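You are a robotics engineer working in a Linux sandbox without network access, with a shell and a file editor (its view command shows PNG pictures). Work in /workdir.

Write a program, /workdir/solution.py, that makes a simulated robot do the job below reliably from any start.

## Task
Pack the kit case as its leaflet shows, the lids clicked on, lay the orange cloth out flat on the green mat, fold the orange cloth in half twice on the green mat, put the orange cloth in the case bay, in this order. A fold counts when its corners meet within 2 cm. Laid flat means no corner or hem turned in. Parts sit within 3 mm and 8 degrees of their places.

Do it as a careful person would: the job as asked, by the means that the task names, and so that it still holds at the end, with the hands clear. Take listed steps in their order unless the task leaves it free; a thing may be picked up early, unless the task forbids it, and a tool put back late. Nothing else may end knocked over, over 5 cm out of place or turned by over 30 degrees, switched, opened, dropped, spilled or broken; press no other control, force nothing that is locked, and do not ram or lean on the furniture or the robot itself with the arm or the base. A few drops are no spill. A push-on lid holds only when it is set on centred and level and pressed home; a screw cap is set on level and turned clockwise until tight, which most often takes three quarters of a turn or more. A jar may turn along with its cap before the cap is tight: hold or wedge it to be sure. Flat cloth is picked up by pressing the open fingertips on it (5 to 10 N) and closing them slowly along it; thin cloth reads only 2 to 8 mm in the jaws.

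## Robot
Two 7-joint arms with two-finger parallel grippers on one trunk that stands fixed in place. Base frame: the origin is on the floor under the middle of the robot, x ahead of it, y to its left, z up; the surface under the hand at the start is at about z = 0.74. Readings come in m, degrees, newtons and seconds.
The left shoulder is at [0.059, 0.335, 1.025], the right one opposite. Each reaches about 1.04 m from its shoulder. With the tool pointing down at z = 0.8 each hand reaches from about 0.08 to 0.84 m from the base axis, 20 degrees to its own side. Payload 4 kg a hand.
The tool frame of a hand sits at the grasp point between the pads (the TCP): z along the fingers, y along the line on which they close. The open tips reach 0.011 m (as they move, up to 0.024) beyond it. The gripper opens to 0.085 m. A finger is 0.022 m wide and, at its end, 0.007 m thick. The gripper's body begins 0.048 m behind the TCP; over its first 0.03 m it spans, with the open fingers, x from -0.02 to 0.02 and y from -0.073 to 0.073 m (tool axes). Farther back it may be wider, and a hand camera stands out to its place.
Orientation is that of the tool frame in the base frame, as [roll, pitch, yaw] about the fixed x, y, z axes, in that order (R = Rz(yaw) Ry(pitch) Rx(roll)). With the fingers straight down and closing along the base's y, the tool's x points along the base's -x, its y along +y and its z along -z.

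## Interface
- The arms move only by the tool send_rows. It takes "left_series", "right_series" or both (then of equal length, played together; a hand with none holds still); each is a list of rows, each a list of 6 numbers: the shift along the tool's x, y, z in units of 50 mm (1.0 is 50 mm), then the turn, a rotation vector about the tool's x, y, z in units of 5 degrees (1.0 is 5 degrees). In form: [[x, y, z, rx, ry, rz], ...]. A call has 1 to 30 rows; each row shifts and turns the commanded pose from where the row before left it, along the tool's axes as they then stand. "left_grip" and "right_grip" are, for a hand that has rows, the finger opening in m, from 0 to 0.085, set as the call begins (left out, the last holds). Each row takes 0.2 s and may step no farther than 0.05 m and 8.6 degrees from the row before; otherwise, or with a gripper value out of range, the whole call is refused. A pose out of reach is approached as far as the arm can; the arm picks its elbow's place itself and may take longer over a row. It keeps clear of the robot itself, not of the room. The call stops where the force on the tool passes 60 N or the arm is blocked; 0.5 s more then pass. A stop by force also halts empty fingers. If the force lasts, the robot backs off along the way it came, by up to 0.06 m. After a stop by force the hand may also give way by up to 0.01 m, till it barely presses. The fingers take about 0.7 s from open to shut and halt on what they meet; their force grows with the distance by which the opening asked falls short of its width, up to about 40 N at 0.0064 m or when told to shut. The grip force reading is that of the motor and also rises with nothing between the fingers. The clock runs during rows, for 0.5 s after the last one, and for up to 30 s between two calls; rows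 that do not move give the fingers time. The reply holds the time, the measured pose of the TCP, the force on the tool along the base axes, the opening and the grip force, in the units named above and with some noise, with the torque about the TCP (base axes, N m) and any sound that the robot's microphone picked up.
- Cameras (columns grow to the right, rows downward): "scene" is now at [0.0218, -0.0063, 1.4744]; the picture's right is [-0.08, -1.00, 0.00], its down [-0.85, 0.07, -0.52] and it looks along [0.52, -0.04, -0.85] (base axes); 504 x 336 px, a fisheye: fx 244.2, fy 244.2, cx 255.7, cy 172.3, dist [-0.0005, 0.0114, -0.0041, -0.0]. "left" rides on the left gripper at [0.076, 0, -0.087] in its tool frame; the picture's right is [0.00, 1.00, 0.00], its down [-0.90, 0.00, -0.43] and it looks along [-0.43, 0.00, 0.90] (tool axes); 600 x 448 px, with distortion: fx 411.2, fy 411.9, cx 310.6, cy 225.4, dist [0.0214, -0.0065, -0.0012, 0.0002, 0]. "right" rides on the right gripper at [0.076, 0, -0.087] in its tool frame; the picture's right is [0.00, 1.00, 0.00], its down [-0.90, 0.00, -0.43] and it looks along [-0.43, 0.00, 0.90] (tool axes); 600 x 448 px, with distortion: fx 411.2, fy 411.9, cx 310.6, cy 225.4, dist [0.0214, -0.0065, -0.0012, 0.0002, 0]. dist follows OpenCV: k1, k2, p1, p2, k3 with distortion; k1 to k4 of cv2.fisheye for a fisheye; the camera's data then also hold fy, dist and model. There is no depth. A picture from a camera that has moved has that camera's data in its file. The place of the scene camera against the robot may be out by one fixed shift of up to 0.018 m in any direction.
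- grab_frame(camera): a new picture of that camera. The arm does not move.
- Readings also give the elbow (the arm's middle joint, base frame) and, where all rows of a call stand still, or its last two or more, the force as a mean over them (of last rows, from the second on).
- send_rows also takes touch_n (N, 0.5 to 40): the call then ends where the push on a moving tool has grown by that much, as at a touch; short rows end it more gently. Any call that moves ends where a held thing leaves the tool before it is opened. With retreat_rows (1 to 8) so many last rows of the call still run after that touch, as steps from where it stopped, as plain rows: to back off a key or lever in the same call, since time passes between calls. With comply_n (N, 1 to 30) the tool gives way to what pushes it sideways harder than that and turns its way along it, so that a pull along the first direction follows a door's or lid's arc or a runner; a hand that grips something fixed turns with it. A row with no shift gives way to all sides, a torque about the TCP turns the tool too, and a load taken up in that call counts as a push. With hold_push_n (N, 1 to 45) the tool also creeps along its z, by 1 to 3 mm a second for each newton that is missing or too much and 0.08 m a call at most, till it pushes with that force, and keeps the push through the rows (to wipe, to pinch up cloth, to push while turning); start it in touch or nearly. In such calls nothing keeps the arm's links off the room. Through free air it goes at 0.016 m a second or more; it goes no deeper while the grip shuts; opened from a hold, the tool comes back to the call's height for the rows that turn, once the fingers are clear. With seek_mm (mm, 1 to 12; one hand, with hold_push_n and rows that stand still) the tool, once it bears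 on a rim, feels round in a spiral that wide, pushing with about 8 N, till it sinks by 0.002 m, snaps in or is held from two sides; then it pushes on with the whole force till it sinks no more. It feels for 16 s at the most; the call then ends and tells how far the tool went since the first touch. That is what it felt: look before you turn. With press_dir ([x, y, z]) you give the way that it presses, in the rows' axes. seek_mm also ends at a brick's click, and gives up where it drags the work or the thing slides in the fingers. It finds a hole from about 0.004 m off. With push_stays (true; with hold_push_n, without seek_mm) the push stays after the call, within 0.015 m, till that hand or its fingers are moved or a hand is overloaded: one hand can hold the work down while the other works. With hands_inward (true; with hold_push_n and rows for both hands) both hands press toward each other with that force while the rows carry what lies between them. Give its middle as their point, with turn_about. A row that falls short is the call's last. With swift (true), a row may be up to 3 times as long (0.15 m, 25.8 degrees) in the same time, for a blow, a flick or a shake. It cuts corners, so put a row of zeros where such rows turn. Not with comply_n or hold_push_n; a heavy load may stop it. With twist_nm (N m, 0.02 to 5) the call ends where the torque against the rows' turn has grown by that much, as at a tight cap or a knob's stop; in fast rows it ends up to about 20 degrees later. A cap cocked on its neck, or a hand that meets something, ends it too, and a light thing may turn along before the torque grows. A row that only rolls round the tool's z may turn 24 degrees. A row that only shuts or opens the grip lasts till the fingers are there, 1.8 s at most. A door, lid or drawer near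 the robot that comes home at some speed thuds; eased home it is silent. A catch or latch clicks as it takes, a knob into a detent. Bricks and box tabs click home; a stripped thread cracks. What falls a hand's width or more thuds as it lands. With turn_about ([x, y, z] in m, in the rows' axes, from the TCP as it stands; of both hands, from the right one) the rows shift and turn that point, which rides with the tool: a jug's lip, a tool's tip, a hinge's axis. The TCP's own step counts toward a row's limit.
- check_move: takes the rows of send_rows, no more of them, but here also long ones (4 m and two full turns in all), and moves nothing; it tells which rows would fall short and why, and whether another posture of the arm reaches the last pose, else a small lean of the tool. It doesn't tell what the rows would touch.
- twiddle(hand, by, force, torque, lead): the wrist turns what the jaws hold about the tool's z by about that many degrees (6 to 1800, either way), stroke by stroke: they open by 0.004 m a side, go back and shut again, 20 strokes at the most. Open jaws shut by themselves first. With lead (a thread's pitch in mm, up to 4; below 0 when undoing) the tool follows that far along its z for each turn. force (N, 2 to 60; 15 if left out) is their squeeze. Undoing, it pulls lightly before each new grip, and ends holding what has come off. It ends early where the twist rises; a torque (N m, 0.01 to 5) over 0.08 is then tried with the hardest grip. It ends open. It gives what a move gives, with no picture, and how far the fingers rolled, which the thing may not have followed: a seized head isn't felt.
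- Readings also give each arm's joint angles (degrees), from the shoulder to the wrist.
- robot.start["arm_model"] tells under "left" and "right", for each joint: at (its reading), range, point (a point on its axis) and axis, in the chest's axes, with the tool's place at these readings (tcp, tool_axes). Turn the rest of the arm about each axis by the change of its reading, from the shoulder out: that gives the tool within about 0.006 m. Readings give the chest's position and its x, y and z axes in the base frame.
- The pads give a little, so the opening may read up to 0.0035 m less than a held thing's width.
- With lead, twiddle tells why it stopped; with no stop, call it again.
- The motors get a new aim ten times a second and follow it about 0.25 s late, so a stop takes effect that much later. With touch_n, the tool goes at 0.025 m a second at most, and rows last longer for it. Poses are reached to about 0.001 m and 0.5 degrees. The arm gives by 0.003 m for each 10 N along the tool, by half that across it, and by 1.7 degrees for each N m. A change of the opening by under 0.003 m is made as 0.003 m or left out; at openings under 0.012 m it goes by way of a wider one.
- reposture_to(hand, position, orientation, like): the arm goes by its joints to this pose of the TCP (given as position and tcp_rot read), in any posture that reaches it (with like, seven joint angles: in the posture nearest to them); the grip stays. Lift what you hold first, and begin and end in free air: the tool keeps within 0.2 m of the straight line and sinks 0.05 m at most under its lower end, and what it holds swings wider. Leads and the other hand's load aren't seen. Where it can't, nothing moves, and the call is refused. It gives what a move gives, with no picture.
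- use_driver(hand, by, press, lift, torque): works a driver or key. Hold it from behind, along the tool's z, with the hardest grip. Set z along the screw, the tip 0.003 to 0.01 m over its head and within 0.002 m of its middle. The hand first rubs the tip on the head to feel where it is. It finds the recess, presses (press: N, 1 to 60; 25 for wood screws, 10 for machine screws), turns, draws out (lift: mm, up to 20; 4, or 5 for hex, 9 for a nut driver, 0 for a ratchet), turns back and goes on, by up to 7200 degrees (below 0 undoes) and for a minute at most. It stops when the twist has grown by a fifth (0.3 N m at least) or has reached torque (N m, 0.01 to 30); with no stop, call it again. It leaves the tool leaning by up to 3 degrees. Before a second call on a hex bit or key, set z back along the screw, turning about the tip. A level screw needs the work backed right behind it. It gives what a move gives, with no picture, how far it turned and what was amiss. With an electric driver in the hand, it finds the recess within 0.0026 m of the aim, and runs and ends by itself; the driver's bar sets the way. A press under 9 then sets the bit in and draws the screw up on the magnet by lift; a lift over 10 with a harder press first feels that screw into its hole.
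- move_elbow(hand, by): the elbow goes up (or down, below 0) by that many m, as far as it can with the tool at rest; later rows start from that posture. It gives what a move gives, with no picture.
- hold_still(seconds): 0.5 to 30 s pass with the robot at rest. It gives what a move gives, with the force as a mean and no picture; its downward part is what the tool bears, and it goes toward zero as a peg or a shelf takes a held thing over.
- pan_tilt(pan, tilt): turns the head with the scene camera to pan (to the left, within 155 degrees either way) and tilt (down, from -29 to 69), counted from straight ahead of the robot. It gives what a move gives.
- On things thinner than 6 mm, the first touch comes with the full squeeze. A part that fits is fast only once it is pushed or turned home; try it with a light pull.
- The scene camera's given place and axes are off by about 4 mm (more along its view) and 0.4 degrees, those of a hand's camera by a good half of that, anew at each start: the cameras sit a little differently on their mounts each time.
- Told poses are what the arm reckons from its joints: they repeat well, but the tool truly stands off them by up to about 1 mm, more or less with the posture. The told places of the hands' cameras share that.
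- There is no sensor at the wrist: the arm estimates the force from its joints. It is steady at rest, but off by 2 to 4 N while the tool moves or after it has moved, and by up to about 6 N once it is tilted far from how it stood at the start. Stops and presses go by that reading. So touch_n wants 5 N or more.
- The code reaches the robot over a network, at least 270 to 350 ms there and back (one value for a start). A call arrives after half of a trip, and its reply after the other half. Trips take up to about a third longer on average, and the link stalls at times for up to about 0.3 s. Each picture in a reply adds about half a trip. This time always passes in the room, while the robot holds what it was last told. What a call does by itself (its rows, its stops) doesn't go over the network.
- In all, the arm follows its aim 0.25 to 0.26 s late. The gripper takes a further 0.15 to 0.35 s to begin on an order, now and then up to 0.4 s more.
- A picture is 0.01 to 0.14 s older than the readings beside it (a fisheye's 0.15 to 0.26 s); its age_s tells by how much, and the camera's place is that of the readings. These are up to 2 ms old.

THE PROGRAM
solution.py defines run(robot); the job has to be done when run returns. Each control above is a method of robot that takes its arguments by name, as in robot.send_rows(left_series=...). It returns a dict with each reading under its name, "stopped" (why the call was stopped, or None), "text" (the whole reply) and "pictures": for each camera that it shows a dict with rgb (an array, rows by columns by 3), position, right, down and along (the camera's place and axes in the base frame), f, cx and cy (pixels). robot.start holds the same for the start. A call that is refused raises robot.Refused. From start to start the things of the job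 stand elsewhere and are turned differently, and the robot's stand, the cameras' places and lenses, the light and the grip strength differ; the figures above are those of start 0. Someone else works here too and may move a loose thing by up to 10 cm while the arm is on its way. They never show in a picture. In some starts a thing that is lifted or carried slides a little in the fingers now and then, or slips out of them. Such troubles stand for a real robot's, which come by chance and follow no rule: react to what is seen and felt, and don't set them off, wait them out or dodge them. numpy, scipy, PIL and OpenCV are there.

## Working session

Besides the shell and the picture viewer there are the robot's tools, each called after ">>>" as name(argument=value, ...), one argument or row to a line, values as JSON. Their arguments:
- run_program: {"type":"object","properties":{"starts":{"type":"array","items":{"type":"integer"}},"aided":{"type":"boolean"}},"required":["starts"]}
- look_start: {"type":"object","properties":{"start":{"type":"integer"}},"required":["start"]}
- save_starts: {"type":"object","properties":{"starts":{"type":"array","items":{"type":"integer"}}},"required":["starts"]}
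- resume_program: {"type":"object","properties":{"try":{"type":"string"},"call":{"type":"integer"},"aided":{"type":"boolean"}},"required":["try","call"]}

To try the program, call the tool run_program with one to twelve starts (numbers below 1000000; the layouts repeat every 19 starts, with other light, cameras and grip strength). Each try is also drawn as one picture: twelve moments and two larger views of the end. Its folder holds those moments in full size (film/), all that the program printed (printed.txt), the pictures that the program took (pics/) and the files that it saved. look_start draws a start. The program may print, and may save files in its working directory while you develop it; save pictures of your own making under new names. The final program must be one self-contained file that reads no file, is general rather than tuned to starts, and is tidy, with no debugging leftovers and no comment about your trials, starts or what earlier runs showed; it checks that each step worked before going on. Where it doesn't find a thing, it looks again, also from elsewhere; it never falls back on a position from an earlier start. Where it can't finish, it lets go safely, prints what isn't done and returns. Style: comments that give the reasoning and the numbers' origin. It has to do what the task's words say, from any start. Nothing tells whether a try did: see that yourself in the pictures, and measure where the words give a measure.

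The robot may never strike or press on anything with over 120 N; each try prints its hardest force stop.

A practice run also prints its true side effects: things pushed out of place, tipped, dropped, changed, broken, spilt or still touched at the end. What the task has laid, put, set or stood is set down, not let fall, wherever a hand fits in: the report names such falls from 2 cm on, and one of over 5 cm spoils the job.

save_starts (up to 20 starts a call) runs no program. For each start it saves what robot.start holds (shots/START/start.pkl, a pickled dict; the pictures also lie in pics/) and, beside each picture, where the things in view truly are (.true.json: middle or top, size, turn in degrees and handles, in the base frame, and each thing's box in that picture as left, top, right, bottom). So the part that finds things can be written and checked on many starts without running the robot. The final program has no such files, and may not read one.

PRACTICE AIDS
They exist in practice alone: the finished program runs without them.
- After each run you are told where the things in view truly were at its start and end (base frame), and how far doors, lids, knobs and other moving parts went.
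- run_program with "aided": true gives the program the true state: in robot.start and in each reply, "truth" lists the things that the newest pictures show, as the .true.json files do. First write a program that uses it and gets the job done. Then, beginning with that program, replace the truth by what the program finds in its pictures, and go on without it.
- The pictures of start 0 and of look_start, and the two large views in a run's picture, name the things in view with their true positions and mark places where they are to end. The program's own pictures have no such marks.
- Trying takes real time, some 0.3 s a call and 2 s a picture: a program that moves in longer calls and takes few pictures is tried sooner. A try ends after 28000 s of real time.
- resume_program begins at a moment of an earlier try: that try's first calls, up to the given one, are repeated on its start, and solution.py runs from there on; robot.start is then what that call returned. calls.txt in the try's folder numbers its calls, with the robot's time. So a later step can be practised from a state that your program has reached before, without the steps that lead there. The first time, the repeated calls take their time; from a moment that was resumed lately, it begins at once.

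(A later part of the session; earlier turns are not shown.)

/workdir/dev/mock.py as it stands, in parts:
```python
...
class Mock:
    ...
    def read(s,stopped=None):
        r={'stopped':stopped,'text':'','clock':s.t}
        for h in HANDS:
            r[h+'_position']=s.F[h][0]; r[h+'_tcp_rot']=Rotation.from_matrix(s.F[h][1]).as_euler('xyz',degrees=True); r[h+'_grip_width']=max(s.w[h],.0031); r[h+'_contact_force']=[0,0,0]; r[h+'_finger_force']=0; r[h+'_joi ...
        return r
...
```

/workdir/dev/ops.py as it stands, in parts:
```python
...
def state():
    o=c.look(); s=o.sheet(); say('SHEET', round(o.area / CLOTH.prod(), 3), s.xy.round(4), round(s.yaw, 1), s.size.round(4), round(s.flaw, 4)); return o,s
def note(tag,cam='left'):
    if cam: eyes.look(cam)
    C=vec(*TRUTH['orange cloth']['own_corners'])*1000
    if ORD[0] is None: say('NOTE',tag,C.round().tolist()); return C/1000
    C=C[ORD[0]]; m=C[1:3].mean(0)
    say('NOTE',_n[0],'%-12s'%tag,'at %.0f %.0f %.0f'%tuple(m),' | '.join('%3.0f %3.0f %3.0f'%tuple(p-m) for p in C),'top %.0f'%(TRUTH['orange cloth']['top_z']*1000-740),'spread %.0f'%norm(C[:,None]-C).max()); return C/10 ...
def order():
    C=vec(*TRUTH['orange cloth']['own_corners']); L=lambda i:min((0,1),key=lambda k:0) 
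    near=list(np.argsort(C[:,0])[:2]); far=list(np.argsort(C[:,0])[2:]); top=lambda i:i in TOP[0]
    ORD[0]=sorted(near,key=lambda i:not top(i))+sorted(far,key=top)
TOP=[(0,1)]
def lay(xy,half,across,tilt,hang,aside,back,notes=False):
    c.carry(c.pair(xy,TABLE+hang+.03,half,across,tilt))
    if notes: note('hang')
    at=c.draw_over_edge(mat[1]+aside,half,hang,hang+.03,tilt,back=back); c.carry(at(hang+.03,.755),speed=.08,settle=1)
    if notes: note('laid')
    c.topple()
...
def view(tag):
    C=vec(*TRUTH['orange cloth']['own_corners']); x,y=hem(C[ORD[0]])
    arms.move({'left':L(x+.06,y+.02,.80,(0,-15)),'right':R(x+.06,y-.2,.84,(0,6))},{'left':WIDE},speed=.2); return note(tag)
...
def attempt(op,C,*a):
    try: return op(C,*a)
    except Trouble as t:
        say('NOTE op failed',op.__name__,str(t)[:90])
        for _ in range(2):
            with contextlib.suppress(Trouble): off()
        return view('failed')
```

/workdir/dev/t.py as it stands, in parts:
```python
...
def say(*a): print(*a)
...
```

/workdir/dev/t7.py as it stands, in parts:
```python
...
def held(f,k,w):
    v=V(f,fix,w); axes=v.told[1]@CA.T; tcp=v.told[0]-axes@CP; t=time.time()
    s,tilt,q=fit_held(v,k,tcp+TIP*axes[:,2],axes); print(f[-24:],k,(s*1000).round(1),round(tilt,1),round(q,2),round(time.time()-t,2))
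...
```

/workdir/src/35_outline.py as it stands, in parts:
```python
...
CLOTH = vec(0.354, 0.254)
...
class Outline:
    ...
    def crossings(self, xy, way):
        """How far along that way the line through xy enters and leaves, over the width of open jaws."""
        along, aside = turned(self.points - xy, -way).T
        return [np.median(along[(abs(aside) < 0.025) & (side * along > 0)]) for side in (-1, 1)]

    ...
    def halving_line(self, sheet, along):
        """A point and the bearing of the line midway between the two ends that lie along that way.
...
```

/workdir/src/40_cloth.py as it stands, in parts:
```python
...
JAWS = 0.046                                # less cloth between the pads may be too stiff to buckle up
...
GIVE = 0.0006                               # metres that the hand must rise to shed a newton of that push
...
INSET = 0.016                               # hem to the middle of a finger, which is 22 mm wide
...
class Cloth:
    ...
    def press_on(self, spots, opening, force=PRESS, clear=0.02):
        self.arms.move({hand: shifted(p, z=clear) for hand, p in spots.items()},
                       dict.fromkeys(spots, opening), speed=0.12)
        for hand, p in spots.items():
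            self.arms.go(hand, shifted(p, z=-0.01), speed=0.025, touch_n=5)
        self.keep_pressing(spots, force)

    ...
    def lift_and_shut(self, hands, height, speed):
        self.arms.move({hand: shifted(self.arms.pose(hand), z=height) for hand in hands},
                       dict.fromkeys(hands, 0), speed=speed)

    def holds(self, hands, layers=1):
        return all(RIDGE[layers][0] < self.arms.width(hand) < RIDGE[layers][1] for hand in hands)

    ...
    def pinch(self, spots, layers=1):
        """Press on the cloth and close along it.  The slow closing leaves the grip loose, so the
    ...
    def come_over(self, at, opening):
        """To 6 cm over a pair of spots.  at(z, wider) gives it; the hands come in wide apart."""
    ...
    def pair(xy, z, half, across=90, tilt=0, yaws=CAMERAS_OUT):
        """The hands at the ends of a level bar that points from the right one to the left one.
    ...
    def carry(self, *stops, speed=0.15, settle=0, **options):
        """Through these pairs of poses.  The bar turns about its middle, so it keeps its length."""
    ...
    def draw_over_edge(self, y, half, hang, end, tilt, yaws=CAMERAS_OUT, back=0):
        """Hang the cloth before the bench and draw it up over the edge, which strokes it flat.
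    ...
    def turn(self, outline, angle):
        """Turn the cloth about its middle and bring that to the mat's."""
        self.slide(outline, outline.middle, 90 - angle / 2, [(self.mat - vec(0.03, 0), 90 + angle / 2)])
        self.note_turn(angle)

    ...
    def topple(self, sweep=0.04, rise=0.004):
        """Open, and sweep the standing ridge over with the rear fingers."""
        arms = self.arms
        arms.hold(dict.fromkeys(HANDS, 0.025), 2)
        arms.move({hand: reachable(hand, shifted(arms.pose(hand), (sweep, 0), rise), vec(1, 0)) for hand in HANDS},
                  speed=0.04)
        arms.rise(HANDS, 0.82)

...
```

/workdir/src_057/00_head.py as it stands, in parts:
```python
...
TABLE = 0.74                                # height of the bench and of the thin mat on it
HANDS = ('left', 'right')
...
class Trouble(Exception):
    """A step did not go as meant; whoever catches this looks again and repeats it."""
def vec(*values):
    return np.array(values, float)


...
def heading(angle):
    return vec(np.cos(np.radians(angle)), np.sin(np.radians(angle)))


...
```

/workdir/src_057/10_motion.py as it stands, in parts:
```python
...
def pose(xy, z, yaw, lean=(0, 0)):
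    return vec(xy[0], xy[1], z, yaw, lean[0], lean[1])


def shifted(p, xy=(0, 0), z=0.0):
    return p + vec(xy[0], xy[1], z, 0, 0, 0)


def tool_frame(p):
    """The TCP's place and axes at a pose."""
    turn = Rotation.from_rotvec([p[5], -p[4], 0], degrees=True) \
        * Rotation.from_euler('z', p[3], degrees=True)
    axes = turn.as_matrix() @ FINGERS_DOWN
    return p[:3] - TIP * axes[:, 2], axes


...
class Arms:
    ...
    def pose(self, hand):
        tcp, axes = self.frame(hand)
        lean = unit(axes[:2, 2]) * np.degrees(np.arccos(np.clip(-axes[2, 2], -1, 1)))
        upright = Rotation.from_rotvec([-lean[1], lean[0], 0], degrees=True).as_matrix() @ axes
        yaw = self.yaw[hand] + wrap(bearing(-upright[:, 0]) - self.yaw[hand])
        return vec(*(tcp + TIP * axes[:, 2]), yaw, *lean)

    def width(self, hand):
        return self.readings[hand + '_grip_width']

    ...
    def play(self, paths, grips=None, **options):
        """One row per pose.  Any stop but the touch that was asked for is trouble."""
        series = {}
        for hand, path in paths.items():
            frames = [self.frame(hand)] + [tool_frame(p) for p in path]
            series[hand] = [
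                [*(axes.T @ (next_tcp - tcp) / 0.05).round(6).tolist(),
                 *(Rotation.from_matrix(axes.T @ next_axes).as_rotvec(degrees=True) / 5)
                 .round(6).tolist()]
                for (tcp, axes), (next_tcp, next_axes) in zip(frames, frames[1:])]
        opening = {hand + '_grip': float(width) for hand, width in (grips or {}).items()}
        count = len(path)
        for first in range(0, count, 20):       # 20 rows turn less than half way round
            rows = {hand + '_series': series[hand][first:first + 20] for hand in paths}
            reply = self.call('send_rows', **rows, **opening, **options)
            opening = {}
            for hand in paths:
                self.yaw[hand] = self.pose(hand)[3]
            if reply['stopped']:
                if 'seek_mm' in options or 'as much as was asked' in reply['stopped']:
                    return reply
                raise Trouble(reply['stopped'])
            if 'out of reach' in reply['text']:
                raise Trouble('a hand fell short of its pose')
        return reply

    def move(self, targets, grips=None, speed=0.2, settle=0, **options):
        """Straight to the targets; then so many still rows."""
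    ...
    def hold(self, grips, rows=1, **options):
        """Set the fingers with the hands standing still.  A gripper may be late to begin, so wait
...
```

```bash
cd /workdir; head -30 runs/061_start87/log.txt; cat src/35_outline.py
```

```text
TRUTH red parts pot [0.657, 0.335, 0.767] tilt 0 yaw 59.0
TRUTH yellow parts pot [0.657, 0.275, 0.767] tilt 0 yaw -160.0
TRUTH blue parts pot [0.657, 0.215, 0.767] tilt 0 yaw -168.0
TRUTH dark pusher [0.657, 0.159, 0.774] tilt 0 yaw 12.0
TRUTH red pot lid [0.657, 0.335, 0.79] tilt 0 yaw -170.0
TRUTH yellow pot lid [0.657, 0.275, 0.79] tilt 0 yaw 75.0
TRUTH blue pot lid [0.657, 0.215, 0.79] tilt 0 yaw -108.0
1 l 0.4003 0.3998 1.0005 180 0 0 F 1.1 0.7 0.6 w 0.0851 0.1 q -10 7 0 103 0 69 11 t 553.2 2  
1 r 0.6632 -0.1142 1.0598 -180 25 -0 F -0.8 -1.5 -0.9 w 0.0851 0.0 q 32 28 12 68 3 61 -23 t 553.2 2  
2 pic right 309_right [[0.484, -0.243, 0.741], [0.484, 0.006, 0.741], [0.834, 0.012, 0.744], [0.836, -0.24, 0.741]] 0.99 0.75
SHEET 1.005 [ 0.6578 -0.1141] 0.2 [0.354  0.2551] 0.0078
TRUTH kit case [0.745, 0.251, 0.755] tilt 0 yaw -90.0
3 l 0.6531 0.0319 0.8883 270 -0 0 F -0.7 -0.6 -0.5 w 0.0465 0.1 q 30 57 12 39 -10 84 -112 t 558.0 9  
3 r 0.6556 -0.2612 0.8906 -270 0 -0 F 0.6 -0.4 -0.2 w 0.0465 0.0 q 19 46 27 63 -20 73 -83 t 558.0 9  
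4 l 0.6531 -0.0041 0.8007 270 -0 -0 F 0.5 0.0 0.1 w 0.0465 0.1 q 32 63 11 41 -11 75 -114 t 559.7 11  
4 r 0.6537 -0.2243 0.8003 -270 -0 -0 F 0.6 -0.3 0.9 w 0.0465 0.0 q 22 53 26 68 -23 63 -84 t 559.7 11  
5 l 0.6531 -0.0026 0.7598 270 -0 0 F -0.3 -0.7 -0.5 w 0.0465 0.0 q 33 65 11 43 -11 71 -114 t 561.0 13  
5 r 0.6538 -0.2258 0.7600 -270 0 -0 F 0.1 0.9 -1.1 w 0.0465 0.1 q 22 56 25 70 -24 59 -83 t 561.0 13  
6 l 0.6530 -0.0036 0.7396 270 -0 0 F 0.2 -0.4 1.7 w 0.0465 0.1 q 33 67 11 44 -11 69 -114 t 563.2 17 {'touch_n': 5} ["stopped in row 6 (left hand): the force on the tool changed by as much as was asked; the commanded pose now lies on the row's line, as far along as the tool got"]
7 r 0.6541 -0.2255 0.7381 -270 -0 -0 F -0.1 0.1 -1.0 w 0.0465 0.3 q 21 57 24 70 -25 56 -83 t 565.6 24 {'touch_n': 5} ["stopped in row 7 (right hand): the force on the tool changed by as much as was asked; the commanded pose now lies on the row's line, as far along as the tool got"]
8 l 0.6544 -0.0043 0.7392 270 0 -0 F -1.0 0.2 8.2 w 0.0469 0.9 q 33 67 11 44 -11 69 -114 t 567.2 30 {'hold_push_n': 9} 
8 r 0.6554 -0.2251 0.7377 -270 0 -0 F -2.8 -1.2 9.2 w 0.0469 2.4 q 21 58 24 70 -25 56 -83 t 567.2 30 {'hold_push_n': 9} 
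9 l 0.6549 -0.0058 0.7417 270 1 -0 F -0.2 -1.4 9.6 w 0.0084 4.8 q 33 66 11 44 -11 68 -114 t 570.3 43 {'hold_push_n': 9} 
9 r 0.6567 -0.2247 0.7406 -270 0 0 F -1.1 -2.0 9.8 w 0.0088 4.7 q 21 57 24 70 -25 57 -83 t 570.3 43 {'hold_push_n': 9} 
10 l 0.6549 -0.0058 0.7417 270 1 -0 F -0.3 -1.3 9.5 w 0.0084 5.0 q 33 66 11 44 -11 68 -114 t 576.4 76  
10 r 0.6567 -0.2247 0.7406 -270 0 0 F -1.0 -1.8 10.1 w 0.0088 4.6 q 21 57 24 70 -25 57 -83 t 576.4 76  
11 l 0.6549 -0.0058 0.7417 270 1 -0 F -0.2 -1.4 9.5 w 0.0084 5.1 q 33 66 11 44 -11 68 -114 t 577.9 85  
11 r 0.6567 -0.2247 0.7406 -270 0 0 F -1.0 -1.9 9.8 w 0.0088 4.7 q 21 57 24 70 -25 57 -83 t 577.9 85  
12 l 0.6549 -0.0058 0.7417 270 1 -0 F -0.4 -1.2 9.5 w 0.0084 5.2 q 33 66 11 44 -11 68 -114 t 579.2 93  
12 r 0.6567 -0.2247 0.7406 -270 0 0 F -1.0 -2.0 10.0 w 0.0088 4.7 q 21 57 24 70 -25 57 -83 t 579.2 93  
# ---------------------------------------------------------------------------------- the cloth's outline

CLOTH = vec(0.354, 0.254)

# inward: the bearing of the corner's bisector.  index: its place along the outline.
Corner = namedtuple('Corner', 'xy inward score index')
Flaw = namedtuple('Flaw', 'xy inward missing')
# yaw: that of the long side.  flaw: how far the outline and the rectangle are apart at the worst.
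Sheet = namedtuple('Sheet', 'xy yaw size flaw')


class Outline:
    """The cloth from above, as a closed line with a point every millimetre."""

    def __init__(self, views, masks, plan, z=TABLE):
        # Each spot is taken from the camera most nearly above it: folds stand up from the bench.
        seen = np.array([plan.of(view, view.clear, z) > 0.99 for view in views])
        nearest = np.argmin([norm(plan.xy - view.origin[:2]) for view in views] + 9.0 * ~seen, 0)
        share = np.choose(nearest, [plan.of(view, mask, z) for view, mask in zip(views, masks)])
        self.shade = np.choose(nearest, [plan.of(view, np.log(view.value + 0.02), z) for view in views])
        mask = cv2.morphologyEx((share > 0.5).astype(np.uint8), cv2.MORPH_CLOSE, plan.disc(0.002))
        contours = cv2.findContours(mask, cv2.RETR_EXTERNAL, cv2.CHAIN_APPROX_NONE)[0]
        contour = max(contours, key=cv2.contourArea, default=None)
        self.area = 0 if contour is None else cv2.contourArea(contour) * plan.step ** 2
        if self.area < 0.025 ** 2:
            raise Trouble('the cloth is not in view')
        self.plan, self.mask = plan, cv2.drawContours(0 * mask, [contour], 0, 1, -1)
        self.middle = plan.xy[self.mask > 0].mean(0)
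        line = gaussian_filter1d(plan.place(contour[:, 0]), 0.001 / plan.step, axis=0, mode='wrap')
        run = np.cumsum(norm(line - np.roll(line, 1, 0)))
        self.points = np.stack([np.interp(np.arange(0, run[-1], 0.001), run, values, period=run[-1])
                                for values in line.T], 1)
        well_seen = cv2.erode(seen.any(0).astype(np.uint8), plan.disc(0.003), borderValue=0)
        self.cut_off = self.at(well_seen, self.points) < 0.5

    def at(self, image, points):
        return View.sample(image, self.plan.cell(points).reshape(1, -1, 2)).reshape(points.shape[:-1])

    def stretch(self, first, last):
        count = len(self.points)
        return self.points[(first + np.arange((last - first) % count + 1)) % count]

    def corners(self):
        """Points where two straight hems meet, best first.

        A fold also makes a point in the outline, but mostly a blunt one with curved sides, shaded
        where it stands up.  The cloth's own corners are square, sharp and evenly lit.
        """
        before, after = (np.roll(self.points, shift, 0) - self.points for shift in (14, -14))
        pointed = (before * after).sum(1) / (norm(before) * norm(after) + 1e-9)
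        pointed[self.at(self.mask, self.points + (before + after) / 4) < 0.5] = -1
        peaks = (pointed == maximum_filter1d(pointed, 21, mode='wrap')) & (pointed > -0.75)
        found = []
        for index in np.flatnonzero(peaks & ~maximum_filter1d(self.cut_off, 21, mode='wrap')):
            tip, middles, ways, wobble = self.points[index], [], [], 0
            for hem in (self.stretch(index - 22, index - 4), self.stretch(index + 4, index + 22)):
                _, spread, axes = np.linalg.svd(hem - hem.mean(0))
                middles.append(hem.mean(0))
                ways.append(axes[0] * np.sign(axes[0] @ (hem.mean(0) - tip)))
                wobble += spread[1] / np.sqrt(len(hem)) / 2
            angle, inward = abs(wrap(bearing(ways[0]) - bearing(ways[1]))), bearing(ways[0] + ways[1])
            runs = np.linalg.lstsq(np.stack([ways[0], -ways[1]], 1), middles[1] - middles[0], rcond=None)[0]
            meeting = middles[0] + runs[0] * ways[0]
            blunt = norm(self.stretch(index - 6, index + 6) - meeting).min()
            fan = heading(inward + np.linspace(-0.33, 0.33, 7) * angle).T
            uneven = self.at(self.shade, tip + np.linspace(0.006, 0.028, 8)[:, None, None] * fan).std()
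            misses = vec((angle - 88) / 22, wobble / 0.0005, max(blunt - 0.0015, 0) / 0.002, uneven / 0.06)
            found.append(Corner(meeting if blunt < 0.004 else tip, inward, 4 / (4 + misses @ misses), index))
        return sorted(found, key=lambda corner: -corner.score)

    def between(self, a, b):
        """The shorter way along the outline between two corners: x along its chord, y inward."""
        line = min(self.stretch(a.index, b.index), self.stretch(b.index, a.index), key=len)
        return turned(line - line[0], -bearing(line[-1] - line[0]))

    def chord(self, xy, way):
        """Where the line through xy keeps 25 mm inside the outline: the middle and half length."""
        steps = np.arange(-0.2, 0.2, 0.002)
        inner = cv2.erode(self.mask, self.plan.disc(0.025))
        inside = steps[self.at(inner, xy + steps[:, None] * heading(way)) > 0.5]
        if not len(inside):
            raise Trouble('the cloth has no room for the fingers')
        return (inside[0] + inside[-1]) / 2, (inside[-1] - inside[0]) / 2

    def crossings(self, xy, way):
        """How far along that way the line through xy enters and leaves, over the width of open jaws."""
        along, aside = turned(self.points - xy, -way).T
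        return [np.median(along[(abs(aside) < 0.025) & (side * along > 0)]) for side in (-1, 1)]

    def flaws(self, sheet):
        """How much may be turned in at each of the sheet's sides, and at each of its corners."""
        sides, corners = [], []
        for quarter in range(4):
            inward, size = sheet.yaw + 90 * quarter, np.roll(sheet.size, quarter)
            line = sheet.xy + turned(np.linspace(*rectangle(size)[[0, 3]], 51), inward)
            gaps = norm(line[:, None] - self.points).min(1)
            sides.append(Flaw(line[25], wrap(inward), max(gaps[6:-6].max(), CLOTH[quarter % 2] - size[0])))
            corners.append(Flaw(line[0], wrap(inward + 45), gaps[0]))
        return sides, corners

    def halving_line(self, sheet, along):
        """A point and the bearing of the line midway between the two ends that lie along that way.

        The cloth keeps a slight shear, so that line is not always square to its sides.
        """
        x, y = turned(self.points - sheet.xy, -along).T
        ends = abs(y) < 0.8 * abs(y).max()
        slope, offset = np.mean([np.polyfit(y[end], x[end], 1) for end in (ends & (x > 0), ends & (x < 0))], 0)
        return sheet.xy + offset * heading(along), along + 90 - np.degrees(np.arctan(slope))

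    def sheet(self):
        """The rectangle that most of the outline follows."""
        def outside(values):
            return (abs(turned(self.points - values[:2], -values[2])) - values[3:] / 2).max(1)

        middle, size, yaw = cv2.minAreaRect(self.points.astype(np.float32))
        values = least_squares(outside, [*middle, yaw, *size], loss='soft_l1', f_scale=0.001,
                               x_scale=[1, 1, 400, 1, 1]).x
        xy, yaw, size = values[:2], values[2], values[3:]
        gaps = norm(xy + turned(rectangle(size), yaw)[:, None] - self.points).min(1)
        flaw = max(abs(outside(values)).max(), gaps.max())
        if size[1] > size[0]:
            yaw, size = yaw + 90, size[::-1]
        return Sheet(xy, wrap(yaw, 180), size, flaw)
```

```bash
cd /workdir; cat src/00_head.py | sed -n 1,63p; cat src/90_main.py; cat dev/pre.py
```

```text
"""Pack the kit case, then lay the cloth flat, fold it twice and stow it in the case's bay.

Lengths are in metres, angles in degrees, all in the base frame.  The sizes of the things are
those of this kit and this cloth; where they are is always taken from the pictures.
"""
import contextlib
import functools
import itertools
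from collections import namedtuple

import cv2
import numpy as np
from scipy.ndimage import gaussian_filter1d, maximum_filter1d
from scipy.optimize import least_squares
from scipy.spatial.transform import Rotation

TABLE = 0.74                                # height of the bench and of the thin mat on it
HANDS = ('left', 'right')
SIDE = {'left': 1, 'right': -1}


class Trouble(Exception):
    """A step did not go as meant; whoever catches this looks again and repeats it."""


def vec(*values):
    return np.array(values, float)


def norm(v):
    return np.linalg.norm(v, axis=-1)


def unit(v):
    return v / max(norm(v), 1e-9)


def heading(angle):
    return vec(np.cos(np.radians(angle)), np.sin(np.radians(angle)))


def bearing(v):
    return np.degrees(np.arctan2(v[1], v[0]))


def wrap(angle, period=360):
    return (angle + period / 2) % period - period / 2


def turned(points, angle):
    c, s = heading(angle)
    return np.asarray(points) @ np.array([[c, s], [-s, c]])


def at_height(points, z):
    points = np.asarray(points, float)
    return np.concatenate([points, np.broadcast_to(z, points.shape[:-1])[..., None]], -1)


def circle(radius, count=36):
    return radius * heading(np.arange(count) * 360 / count).T


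# ---------------------------------------------------------------------------------- the job

def run(robot):
    arms = Arms(robot)
    eyes = Eyes(arms)
    to_do = ['pack the kit', 'lay the cloth flat, fold it twice and put it in the bay',
             'make sure that the parts still sit right']
    try:
        for hand in HANDS:
            arms.unwind(hand)
        mat, case, view = eyes.find_work()
        for hand in HANDS:
            mat = eyes.calibrate(hand, mat)
        kit = Kit(arms, eyes, case, view)
        kit.pack()
        to_do.pop(0)
        say('NOTE', 'PACKED')
        Cloth(arms, eyes, mat, kit).finish()
        to_do.pop(0)
        kit.recheck()
        to_do.pop(0)
    except Trouble as trouble:
        say('END', trouble)
        print(f'Stopped because {trouble}.  Not done: {"; ".join(to_do)}.')
    with contextlib.suppress(Trouble):
        arms.park(HANDS)
    if not to_do:
        print('The kit is packed and the folded cloth lies in the bay.')


def setup(robot,mat,fix=None):
    arms=Arms(robot); eyes=Eyes(arms); arms.yaw={h:180.*SIDE[h] for h in HANDS}
    for h in HANDS: arms.yaw[h]=arms.pose(h)[3]
    if fix is not None: eyes.fix['right']=vec(*fix)
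    return arms,eyes,Cloth(arms,eyes,vec(*mat),FakeKit(Case(vec(*mat)+(.06,.365),0)))
def corners(eyes,tag='',cam='scene'):
    eyes.look(cam); C=vec(*TRUTH['orange cloth']['own_corners']); say('NOTE',tag,' '.join('%.0f,%.0f,%.0f'%tuple((p-(0,0,.74))*1000) for p in C)); return C
FIX20=[-0.00016589,0.00169048,0.00128623,-0.00177518,0.00647707,0.00168987]
class FakeKit:
    def __init__(s,case): s.case=case
    def find_case(s): pass
def realkit(c):
    c.arms.park(['right']); c.kit=Kit(c.arms,c.eyes,c.case,c.eyes.look('scene')); return c.kit
```

```bash
cd /workdir; cat src/30_kit.py; cat src/28_eyes.py
```

```text
# ---------------------------------------------------------------------------------- packing the kit

PACKER = 'left'                             # the case stands on this hand's side
PUSHER = ('dark', 'pusher')
CARRY_Z = 0.85                              # a held part's foot then clears the packed ones
HOVER_Z = 0.84
FOUND = 0.55                                # a part in view scores about 0.8, anything else under 0.5


def name_of(part):
    return ' '.join(part)


class Kit:
    """Pots into their wells, lids onto their pots, then the pusher, as the leaflet numbers them."""

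    def __init__(self, arms, eyes, case, front_view):
        self.arms, self.eyes, self.case = arms, eyes, case
        self.find_case()
        order = self.case.colour_order(front_view)
        say('NOTE', order)
        self.homes = {(colour, kind): well for kind in ('pot', 'lid') for colour, well in zip(order, WELLS)}
        self.homes[PUSHER] = HOLE
        self.packed = set()
        self.places = {}
        self.cloth = np.zeros((0, 2))
        self.taken_at = None

    def loose(self):
        return [part for part in self.homes if part not in self.packed]

    def find_case(self):
        """From straight above where it last was: first by its colour, then by its edges."""
        for shift in ((-0.05, 0), (-0.10, -0.10), (-0.10, 0.10)):
            view = self.eyes.overhead(PACKER, self.case.xy + shift)
            case, clearness = self.case.refitted([view], 0.008, 0.0013)
            if clearness < 0.65:
                plan = Plan(self.case.xy - 0.35, self.case.xy + 0.35, 0.003)
                xy, yaw, _ = find_rectangle([view], 'wood', CASE, BLOCK_TOP, plan, range(-45, 46, 3))
                case, clearness = Case(xy, yaw).refitted([view], 0.012, 0.0015)
            if clearness >= 0.65:
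                self.case = case
                return view
        raise Trouble('the case is not to be seen')

    def survey(self):
        """Find the case and the loose parts; they lie before the case and on the mat."""
        views = [self.find_case()]
        views += [self.eyes.overhead(PACKER, self.case.xy + vec(-0.18, y), WIDE) for y in (0.09, -0.11, -0.31)]
        plan = Plan(self.case.xy - vec(0.45, 0.62), self.case.xy + vec(0.2, 0.32), 0.002)
        self.places = {}
        self.spot(views, plan)
        cloth = sum(plan.of(view, view.colour('cloth'), TABLE + 0.01) for view in views) \
            > 0.7 * sum(plan.of(view, view.clear, TABLE + 0.01) for view in views) + 0.1
        cloth = cv2.morphologyEx(cloth.astype(np.uint8), cv2.MORPH_OPEN, plan.disc(0.014)) > 0
        self.cloth = plan.xy[cloth & (self.case.distance(plan.xy) > 0.01)][::7]

    def spot(self, views, plan):
        """Note where these views show loose parts; gives those that they show."""
        seen = {}
        for part in self.loose():
            found = find_part(views, part, plan, lambda xy: self.case.distance(xy) > 0.005)
            if found and found[0][1] > FOUND:
                seen[part] = found[0][0]
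        self.places.update(seen)
        return seen

    def grasp_yaw(self, part, opening):
        """The yaw that leaves the open fingers and their links most room."""
        xy = self.places[part]

        def room(yaw):
            along = np.array([side * (opening / 2 + out) for side in (1, -1) for out in (0.004, 0.02)])
            fingers = xy + along[:, None] * heading(yaw + 90)
            gaps = [0.03, self.case.distance(fingers).min()]
            gaps += [norm(fingers - place).min() - SHAPES[other[1]].radius
                     for other, place in self.places.items() if other != part]
            if len(self.cloth):
                gaps.append(norm(fingers[:, None] - self.cloth).min() + 0.005)
            return min(gaps) - 1e-5 * abs(yaw - 90)

        return max(range(70, 250, 10), key=room)

    def close_look(self, part, opening):
        """Hover over the part and find it again: it may have been moved meanwhile."""
        for _ in range(3):
            if part not in self.places:
                self.survey()
                continue
            self.arms.rise([PACKER], HOVER_Z)
            xy = self.places[part]
            view = self.eyes.look_from(PACKER, pose(xy, HOVER_Z, self.grasp_yaw(part, opening)), opening)
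            if part not in self.spot([view], Plan(xy - 0.13, xy + 0.13, 0.002)):
                del self.places[part]
            elif norm(self.places[part] - xy) < 0.01:
                return
        raise Trouble(f'the {name_of(part)} is not to be found')

    def take(self, part):
        """Grip the standing part.  Gives its foot in the tool's axes, and the in-hand fit of that."""
        arms, shape = self.arms, SHAPES[part[1]]
        opening = 2 * shape.radius + 0.018
        self.close_look(part, opening)
        grip = pose(self.places[part], TABLE + shape.grip, self.grasp_yaw(part, opening))
        arms.go(PACKER, shifted(grip, z=shape.height - shape.grip + 0.025), speed=0.1)
        if arms.go(PACKER, grip, speed=0.025, settle=1, touch_n=7)['stopped']:
            raise Trouble(f'the fingers met something on their way to the {name_of(part)}')
        # 9 mm under the width gives the full squeeze, so that the part does not swing in the pads.
        arms.hold({PACKER: 2 * shape.radius - 0.009}, 2)
        view = self.eyes.look(PACKER)
        xy, clearness = fit_standing([view], part[1], arms.pose(PACKER)[:2], TABLE, 0.005)
        if not self.holds(part) or clearness < 0.6:
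            raise Trouble(f'the {name_of(part)} is not in the jaws')
        del self.places[part]
        self.taken_at = grip
        fingertips, axes = arms.pose(PACKER)[:3], arms.frame(PACKER)[1]
        return (at_height(xy, TABLE) - fingertips) @ axes, fit_held(view, part[1], fingertips, axes)

    def holds(self, part):
        return abs(self.arms.width(PACKER) + 0.001 - 2 * SHAPES[part[1]].radius) < 0.004

    def aim(self, part, grasp):
        """Look past the held part at its place.  Gives that place, the part's foot and its tilt."""
        arms, (foot, (first_shift, first_tilt, _)) = self.arms, grasp
        for _ in range(3):
            yaw = 90 + self.case.yaw
            arms.rise([PACKER], CARRY_Z)
            view = self.eyes.look_from(PACKER, pose(self.case.at(self.homes[part]) + 0.03 * heading(yaw), CARRY_Z, yaw))
            if not self.holds(part):
                raise Trouble(f'the {name_of(part)} has slipped out')
            case, clearness = self.case.refitted([view], 0.005, 0.0007)
            if clearness > 0.6:
                break
            self.find_case()
        else:
            raise Trouble('the case is not where it was seen')
        self.case = case
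        place = case.at(self.homes[part])
        if part[1] == 'lid':
            place, score = fit_part([view], (part[0], 'pot'), place, CASE_FLOOR, 0.003)
            if score < 0.4:
                raise Trouble(f'the {part[0]} pot does not stand open in its well')
        shift, tilt, _ = fit_held(view, part[1], arms.pose(PACKER)[:3], arms.frame(PACKER)[1])
        slide, tilt = shift - first_shift, tilt - first_tilt
        say('HELD', part, (foot * 1000).round(1), (slide * 1000).round(1), round(tilt, 1), round(clearness, 2))
        # The fit scatters by half a millimetre and a degree; smaller changes are none.
        if norm(slide) < 0.0012 and abs(tilt) < 2.5:
            return place, foot, 0.0
        return place, foot + slide * (1, 0, 1), tilt if abs(tilt) > 2.5 else 0.0

    def insert(self, part, place, foot, tilt):
        """Twist the part in like a cork.

        The wells leave 0.6 mm all round, less than the arm's error, and their chamfers are too
        rough to guide a straight push.  While the part turns, friction acts round it and no
        longer against its sliding to the middle.
        """
        arms, shape = self.arms, SHAPES[part[1]]

        def with_foot_at(z, twist):
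            yaw = 90 + self.case.yaw + twist
            p = pose(place, z, yaw, tilt * heading(yaw))
            p[:3] -= tool_frame(p)[1] @ foot
            return p

        arms.go(PACKER, with_foot_at(shape.mouth + 0.018, -25), settle=1)
        arms.go(PACKER, with_foot_at(shape.mouth + 0.002, -25), speed=0.05, settle=1)
        twists = [*np.linspace(-25, 25, 8), *np.linspace(25, -25, 9)[1:], -19, -13, -7, 0]
        slow_end = max(shape.mouth - 0.006, shape.seat + 0.002)
        heights = [*np.linspace(shape.mouth + 0.0015, slow_end, 16), *np.linspace(slow_end, shape.seat - 0.002, 5)[1:]]
        heard = arms.play({PACKER: list(map(with_foot_at, heights, twists))}, touch_n=12)['text']

        def depth_left():
            return (arms.pose(PACKER)[:3] + arms.frame(PACKER)[1] @ foot)[2] - shape.seat

        if part[1] == 'lid' and depth_left() < 0.0045:
            heard += arms.play({PACKER: [arms.pose(PACKER)] * 7}, hold_push_n=25)['text']
        say('INSERT', part, round(depth_left() * 1000, 1), 'snap' in heard)
        return depth_left() < shape.mouth - shape.seat - 0.003, 'snap' in heard

    def let_go(self, part):
        self.taken_at = None
        self.arms.hold({PACKER: 2 * SHAPES[part[1]].radius + 0.012}, 2)
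        self.arms.rise([PACKER], CARRY_Z)

    def put_back(self, part):
        """After trouble: a part that is still in the jaws is set down where it stood."""
        arms = self.arms
        if self.taken_at is not None and self.holds(part):
            arms.rise([PACKER], CARRY_Z)
            arms.go(PACKER, pose(self.taken_at[:2], CARRY_Z, self.taken_at[3]))
            arms.go(PACKER, shifted(self.taken_at, z=0.025), speed=0.1)
            arms.go(PACKER, self.taken_at, speed=0.025, touch_n=7)
        self.taken_at = None
        arms.hold({PACKER: 2 * SHAPES[part[1]].radius + 0.018}, 2)
        arms.rise([PACKER], CARRY_Z)

    def seated(self, part):
        """Does the part stand upright at its place?  Tilted by 8 degrees its top is 5 mm off."""
        yaw, home = 90 + self.case.yaw, self.case.at(self.homes[part])
        view = self.eyes.look_from(PACKER, pose(home + 0.02 * heading(yaw), CARRY_Z + 0.01, yaw), WIDE)
        case, clearness = self.case.refitted([view], 0.005, 0.0007)
        if clearness > 0.6:
            self.case = case
        home = self.case.at(self.homes[part])
        xy, score = fit_part([view], part, home, SHAPES[part[1]].seat, 0.006)
        say('SEATED', part, ((xy - home) * 1000).round(1), round(score, 2), round(clearness, 2))
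        return score > 0.4 and norm(xy - home) < (0.005 if part == PUSHER else 0.003)

    def press(self, part):
        """Fingertips on the part's top or rim, with the 30 N that the firmest push fit takes."""
        arms, shape = self.arms, SHAPES[part[1]]
        top = pose(self.case.at(self.homes[part]), shape.seat + shape.height, 90 + self.case.yaw)
        arms.go(PACKER, shifted(top, z=0.025), 0.034 if part[1] == 'pot' else 0.006, settle=2)
        heard = arms.go(PACKER, shifted(top, z=-0.005), speed=0.025, touch_n=6)['text']
        heard += arms.play({PACKER: [arms.pose(PACKER)] * 8}, hold_push_n=30)['text']
        height = arms.pose(PACKER)[2] - top[2]
        arms.rise([PACKER], CARRY_Z)
        say('PRESS', part, round(height * 1000, 1), 'snap' in heard)
        return 'snap' in heard or height < 0.002

    def put(self, part):
        grasp = self.take(part)
        for _ in range(3):
            entered, clicked = self.insert(part, *self.aim(part, grasp))
            if entered or clicked:
                break
        else:
            raise Trouble(f'the {name_of(part)} does not go in')
        self.let_go(part)
        # The depth is only reckoned from the hand, in which the part may have slid; so look.
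        if not ((clicked or part[1] != 'lid') and self.seated(part) or self.press(part) and self.seated(part)):
            raise Trouble(f'the {name_of(part)} does not sit right')
        self.packed.add(part)

    def pack(self):
        self.survey()
        for part in self.loose():
            for _ in range(3):
                try:
                    self.put(part)
                    break
                except Trouble as trouble:
                    say('TROUBLE', trouble)
                    self.put_back(part)
                    self.places = {}
                    if self.seated(part) and self.press(part):
                        self.packed.add(part)
                        break
            else:
                raise Trouble(f'the {name_of(part)} could not be packed')
        self.find_case()

    def recheck(self):
        """The cloth has brushed over the lids and the pusher; what it has tilted is pressed back."""
        self.find_case()
        for part in self.homes:
            if part[1] != 'pot' and not (self.seated(part) or self.press(part) and self.seated(part)):
                raise Trouble(f'the {name_of(part)} no longer sits right')


# ---------------------------------------------------------------------------------- looking

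class Eyes:
    """Takes the pictures, with each hand's camera corrected once it has been calibrated."""

    def __init__(self, arms):
        self.arms = arms
        self.fix = {camera: np.zeros(6) for camera in (*HANDS, 'scene')}
        self.mounts = {hand: [] for hand in HANDS}

    def reading_offset(self, hand):
        """The pose readings stand up to 1 mm off the frame in which the camera's place is told.

        That offset is fixed in the room while the mount turns with the hand, so pictures at
        several yaws tell them apart.
        """
        model = [np.hstack([np.eye(3), axes]) for _, axes in self.mounts[hand]] + [0.5 * np.eye(3, 6)]
        told = [place for place, _ in self.mounts[hand]] + [np.zeros(3)]
        return np.linalg.lstsq(np.concatenate(model), np.concatenate(told), rcond=None)[0][:3]

    def look(self, camera):
        picture = dict(self.arms.call('grab_frame', camera=camera)['pictures'][camera])
        if camera not in HANDS:
            return View(picture)
        tcp, axes = self.arms.frame(camera)
        self.mounts[camera].append((picture['position'] - tcp, axes))
        picture['position'] = picture['position'] - self.reading_offset(camera)
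        view = View(picture, self.fix[camera])
        view.hide_fingers(tcp, axes, self.arms.width(camera))
        return view

    def look_from(self, hand, p, grip=None):
        self.arms.go(hand, reachable(hand, p), grip, settle=1)
        return self.look(hand)

    @staticmethod
    def above(hand, xy):
        """The camera 45 cm over xy; the hand leans by the camera's own 25 degrees to look straight down."""
        return reachable(hand, pose(xy - vec(0.022, 0), 1.06, 180 * SIDE[hand], (25, 0)))

    def overhead(self, hand, xy, grip=None):
        self.arms.rise([hand], 0.88)
        return self.look_from(hand, self.above(hand, xy), grip)

    def find_work(self):
        """The mat and the case, roughly, from the head's camera.  Both hands must be at rest."""
        bench = Plan((0.1, -0.9), (1.1, 0.9), 0.005)
        for pan, tilt in ((0, 55), (30, 50), (-30, 50)):
            self.arms.call('pan_tilt', pan=pan, tilt=tilt)
            view = self.look('scene')
            mat, _, mat_score = find_rectangle([view], 'green', MAT, TABLE, bench)
            case, yaw, case_score = find_rectangle([view], 'wood', CASE, TABLE + 0.015, bench,
                                                   range(-40, 41, 5))
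            if min(mat_score, case_score) > 0.4:
                return mat, Case(case, yaw), view
        raise Trouble('the mat and the case are nowhere to be seen')

    def calibrate(self, hand, mat):
        """One view of the mat from high up and three low ones with the hand turned.

        Gives the mat's middle as the first of them shows it.
        """
        side = SIDE[hand]
        views = [self.overhead(hand, mat, WIDE)]
        for z, yaw in ((0.93, 180), (0.87, 90), (0.87, 260)):
            views.append(self.look_from(hand, pose(mat + vec(-0.14, 0.08 * side), z, yaw * side)))
        try:
            self.fix[hand] = calibrate(views)
        except Trouble as trouble:
            print(f'The {hand} camera stays as told: {trouble}.')
        views[0].correct(self.fix[hand])
        self.arms.park([hand])
        return find_rectangle(views[:1], 'green', MAT, TABLE, Plan(mat - 0.36, mat + 0.36, 0.0025))[0]
```

```bash
cd /workdir; python - <<'E'
import re
p='src/00_head.py'; s=open(p).read()
s=s.replace('''    """A step did not go as meant; whoever catches this looks again and repeats it."""
''','''    """A step did not go as meant; whoever catches this looks again and repeats it."""


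class Slip(Trouble):
    """A move was cut short because the jaws closed further on what they held."""
''');open(p,'w').write(s)
p='src/10_motion.py'; s=open(p).read()
s=s.replace('''                raise Trouble(reply['stopped'])
''','''                raise (Slip if 'left the tool' in reply['stopped'] else Trouble)(reply['stopped'])
''');open(p,'w').write(s)
p='src/40_cloth.py'; s=open(p).read()
s=s.replace('''        self.arms.move({hand: shifted(self.arms.pose(hand), z=height) for hand in hands},
                       dict.fromkeys(hands, 0), speed=speed)
''','''        """A ridge that gives way in the jaws stops the rise as a lost thing would, once per hand."""
        targets = {hand: shifted(self.arms.pose(hand), z=height) for hand in hands}
        for _ in range(len(targets) + 1):
            with contextlib.suppress(Slip):
                return self.arms.move(targets, dict.fromkeys(hands, 0), speed=speed)
''');open(p,'w').write(s)
E
cat > dev/z12.py <<'E'
globals()['MAX_REAL']=1300
o,s=state(); xy,across=o.halving_line(s,s.yaw); half=CLOTH[1]/2-INSET
C=vec(*TRUTH['orange cloth']['own_corners']); TOP[0]=tuple(np.argsort(C[:,0])[:2])
c.pinch(c.come_over(lambda z, wider: c.pair(xy, z, half + wider, across, 0), JAWS),1); lay(xy,half,across,0,CLOTH[0]/2,.03,35)
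o,s=state(); c.turn(o,-(s.yaw%180)); o,s=state(); order()
xy,across=o.halving_line(s,s.yaw); lo,hi=o.crossings(xy,across); lo+=.015; hi-=.0125
xy=xy+(lo+hi)/2*heading(across); half=(hi-lo)/2; tilt=(15,4); note('flat',None)
spots=c.come_over(lambda z, wider: c.pair(xy, z, half + wider, across, tilt), JAWS)
c.press_on(spots,JAWS,12); arms.hold(dict.fromkeys(HANDS,.022),2,hold_push_n=12); note('stage 1')
arms.move({h:shifted(arms.pose(h),z=GIVE*12+.004) for h in HANDS},speed=.02,settle=1); note('relieved'); arms.hold(dict.fromkeys(HANDS,0),2); say('GRIP',[arms.width(h) for h in HANDS]); c.lift_and_shut(HANDS,.02,.05); note('pinched')
hang=CLOTH[1]/2
def down(back):
    at=c.draw_over_edge(mat[1]+.07,half,hang,hang+.03,tilt,back=back); c.carry(at(hang+.03,.755),speed=.08,settle=1); note('laid %d'%back)
c.carry(c.pair(xy,TABLE+hang+.03,half,across,tilt)); note('hang'); down(22)
P={h:arms.pose(h) for h in HANDS}; UP={h:P[h]-vec(*tool_frame(P[h])[1][:,2],0,0,0)*.05 for h in HANDS}
arms.hold(dict.fromkeys(HANDS,.03),2); note('opened'); arms.move(UP,speed=.06,settle=8); note('clear')
arms.move({h:shifted(UP[h],(.004,0)) for h in HANDS},dict.fromkeys(HANDS,.04)); arms.move({h:shifted(P[h],(.004,0)) for h in HANDS},speed=.05,settle=1); note('back')
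arms.move(P,dict.fromkeys(HANDS,.015),speed=.02); arms.hold(dict.fromkeys(HANDS,0),2); say('GRIP',[arms.width(h) for h in HANDS]); note('regrip')
if c.holds(HANDS,2):
    c.carry(c.pair(P['left'][:2]/2+P['right'][:2]/2-(.06,0),TABLE+hang+.03,half,90,tilt)); note('hang'); down(0)
c.topple()
C=view('F2')
for op in(fences,nosestop,sidepin,iron,stroke): C=attempt(op,C)
E
cat dev/ops.py dev/z12.py > dev/zz.py; python dev/mk.py 047_start87 dev/zz.py
```

```text
built ['87']
```

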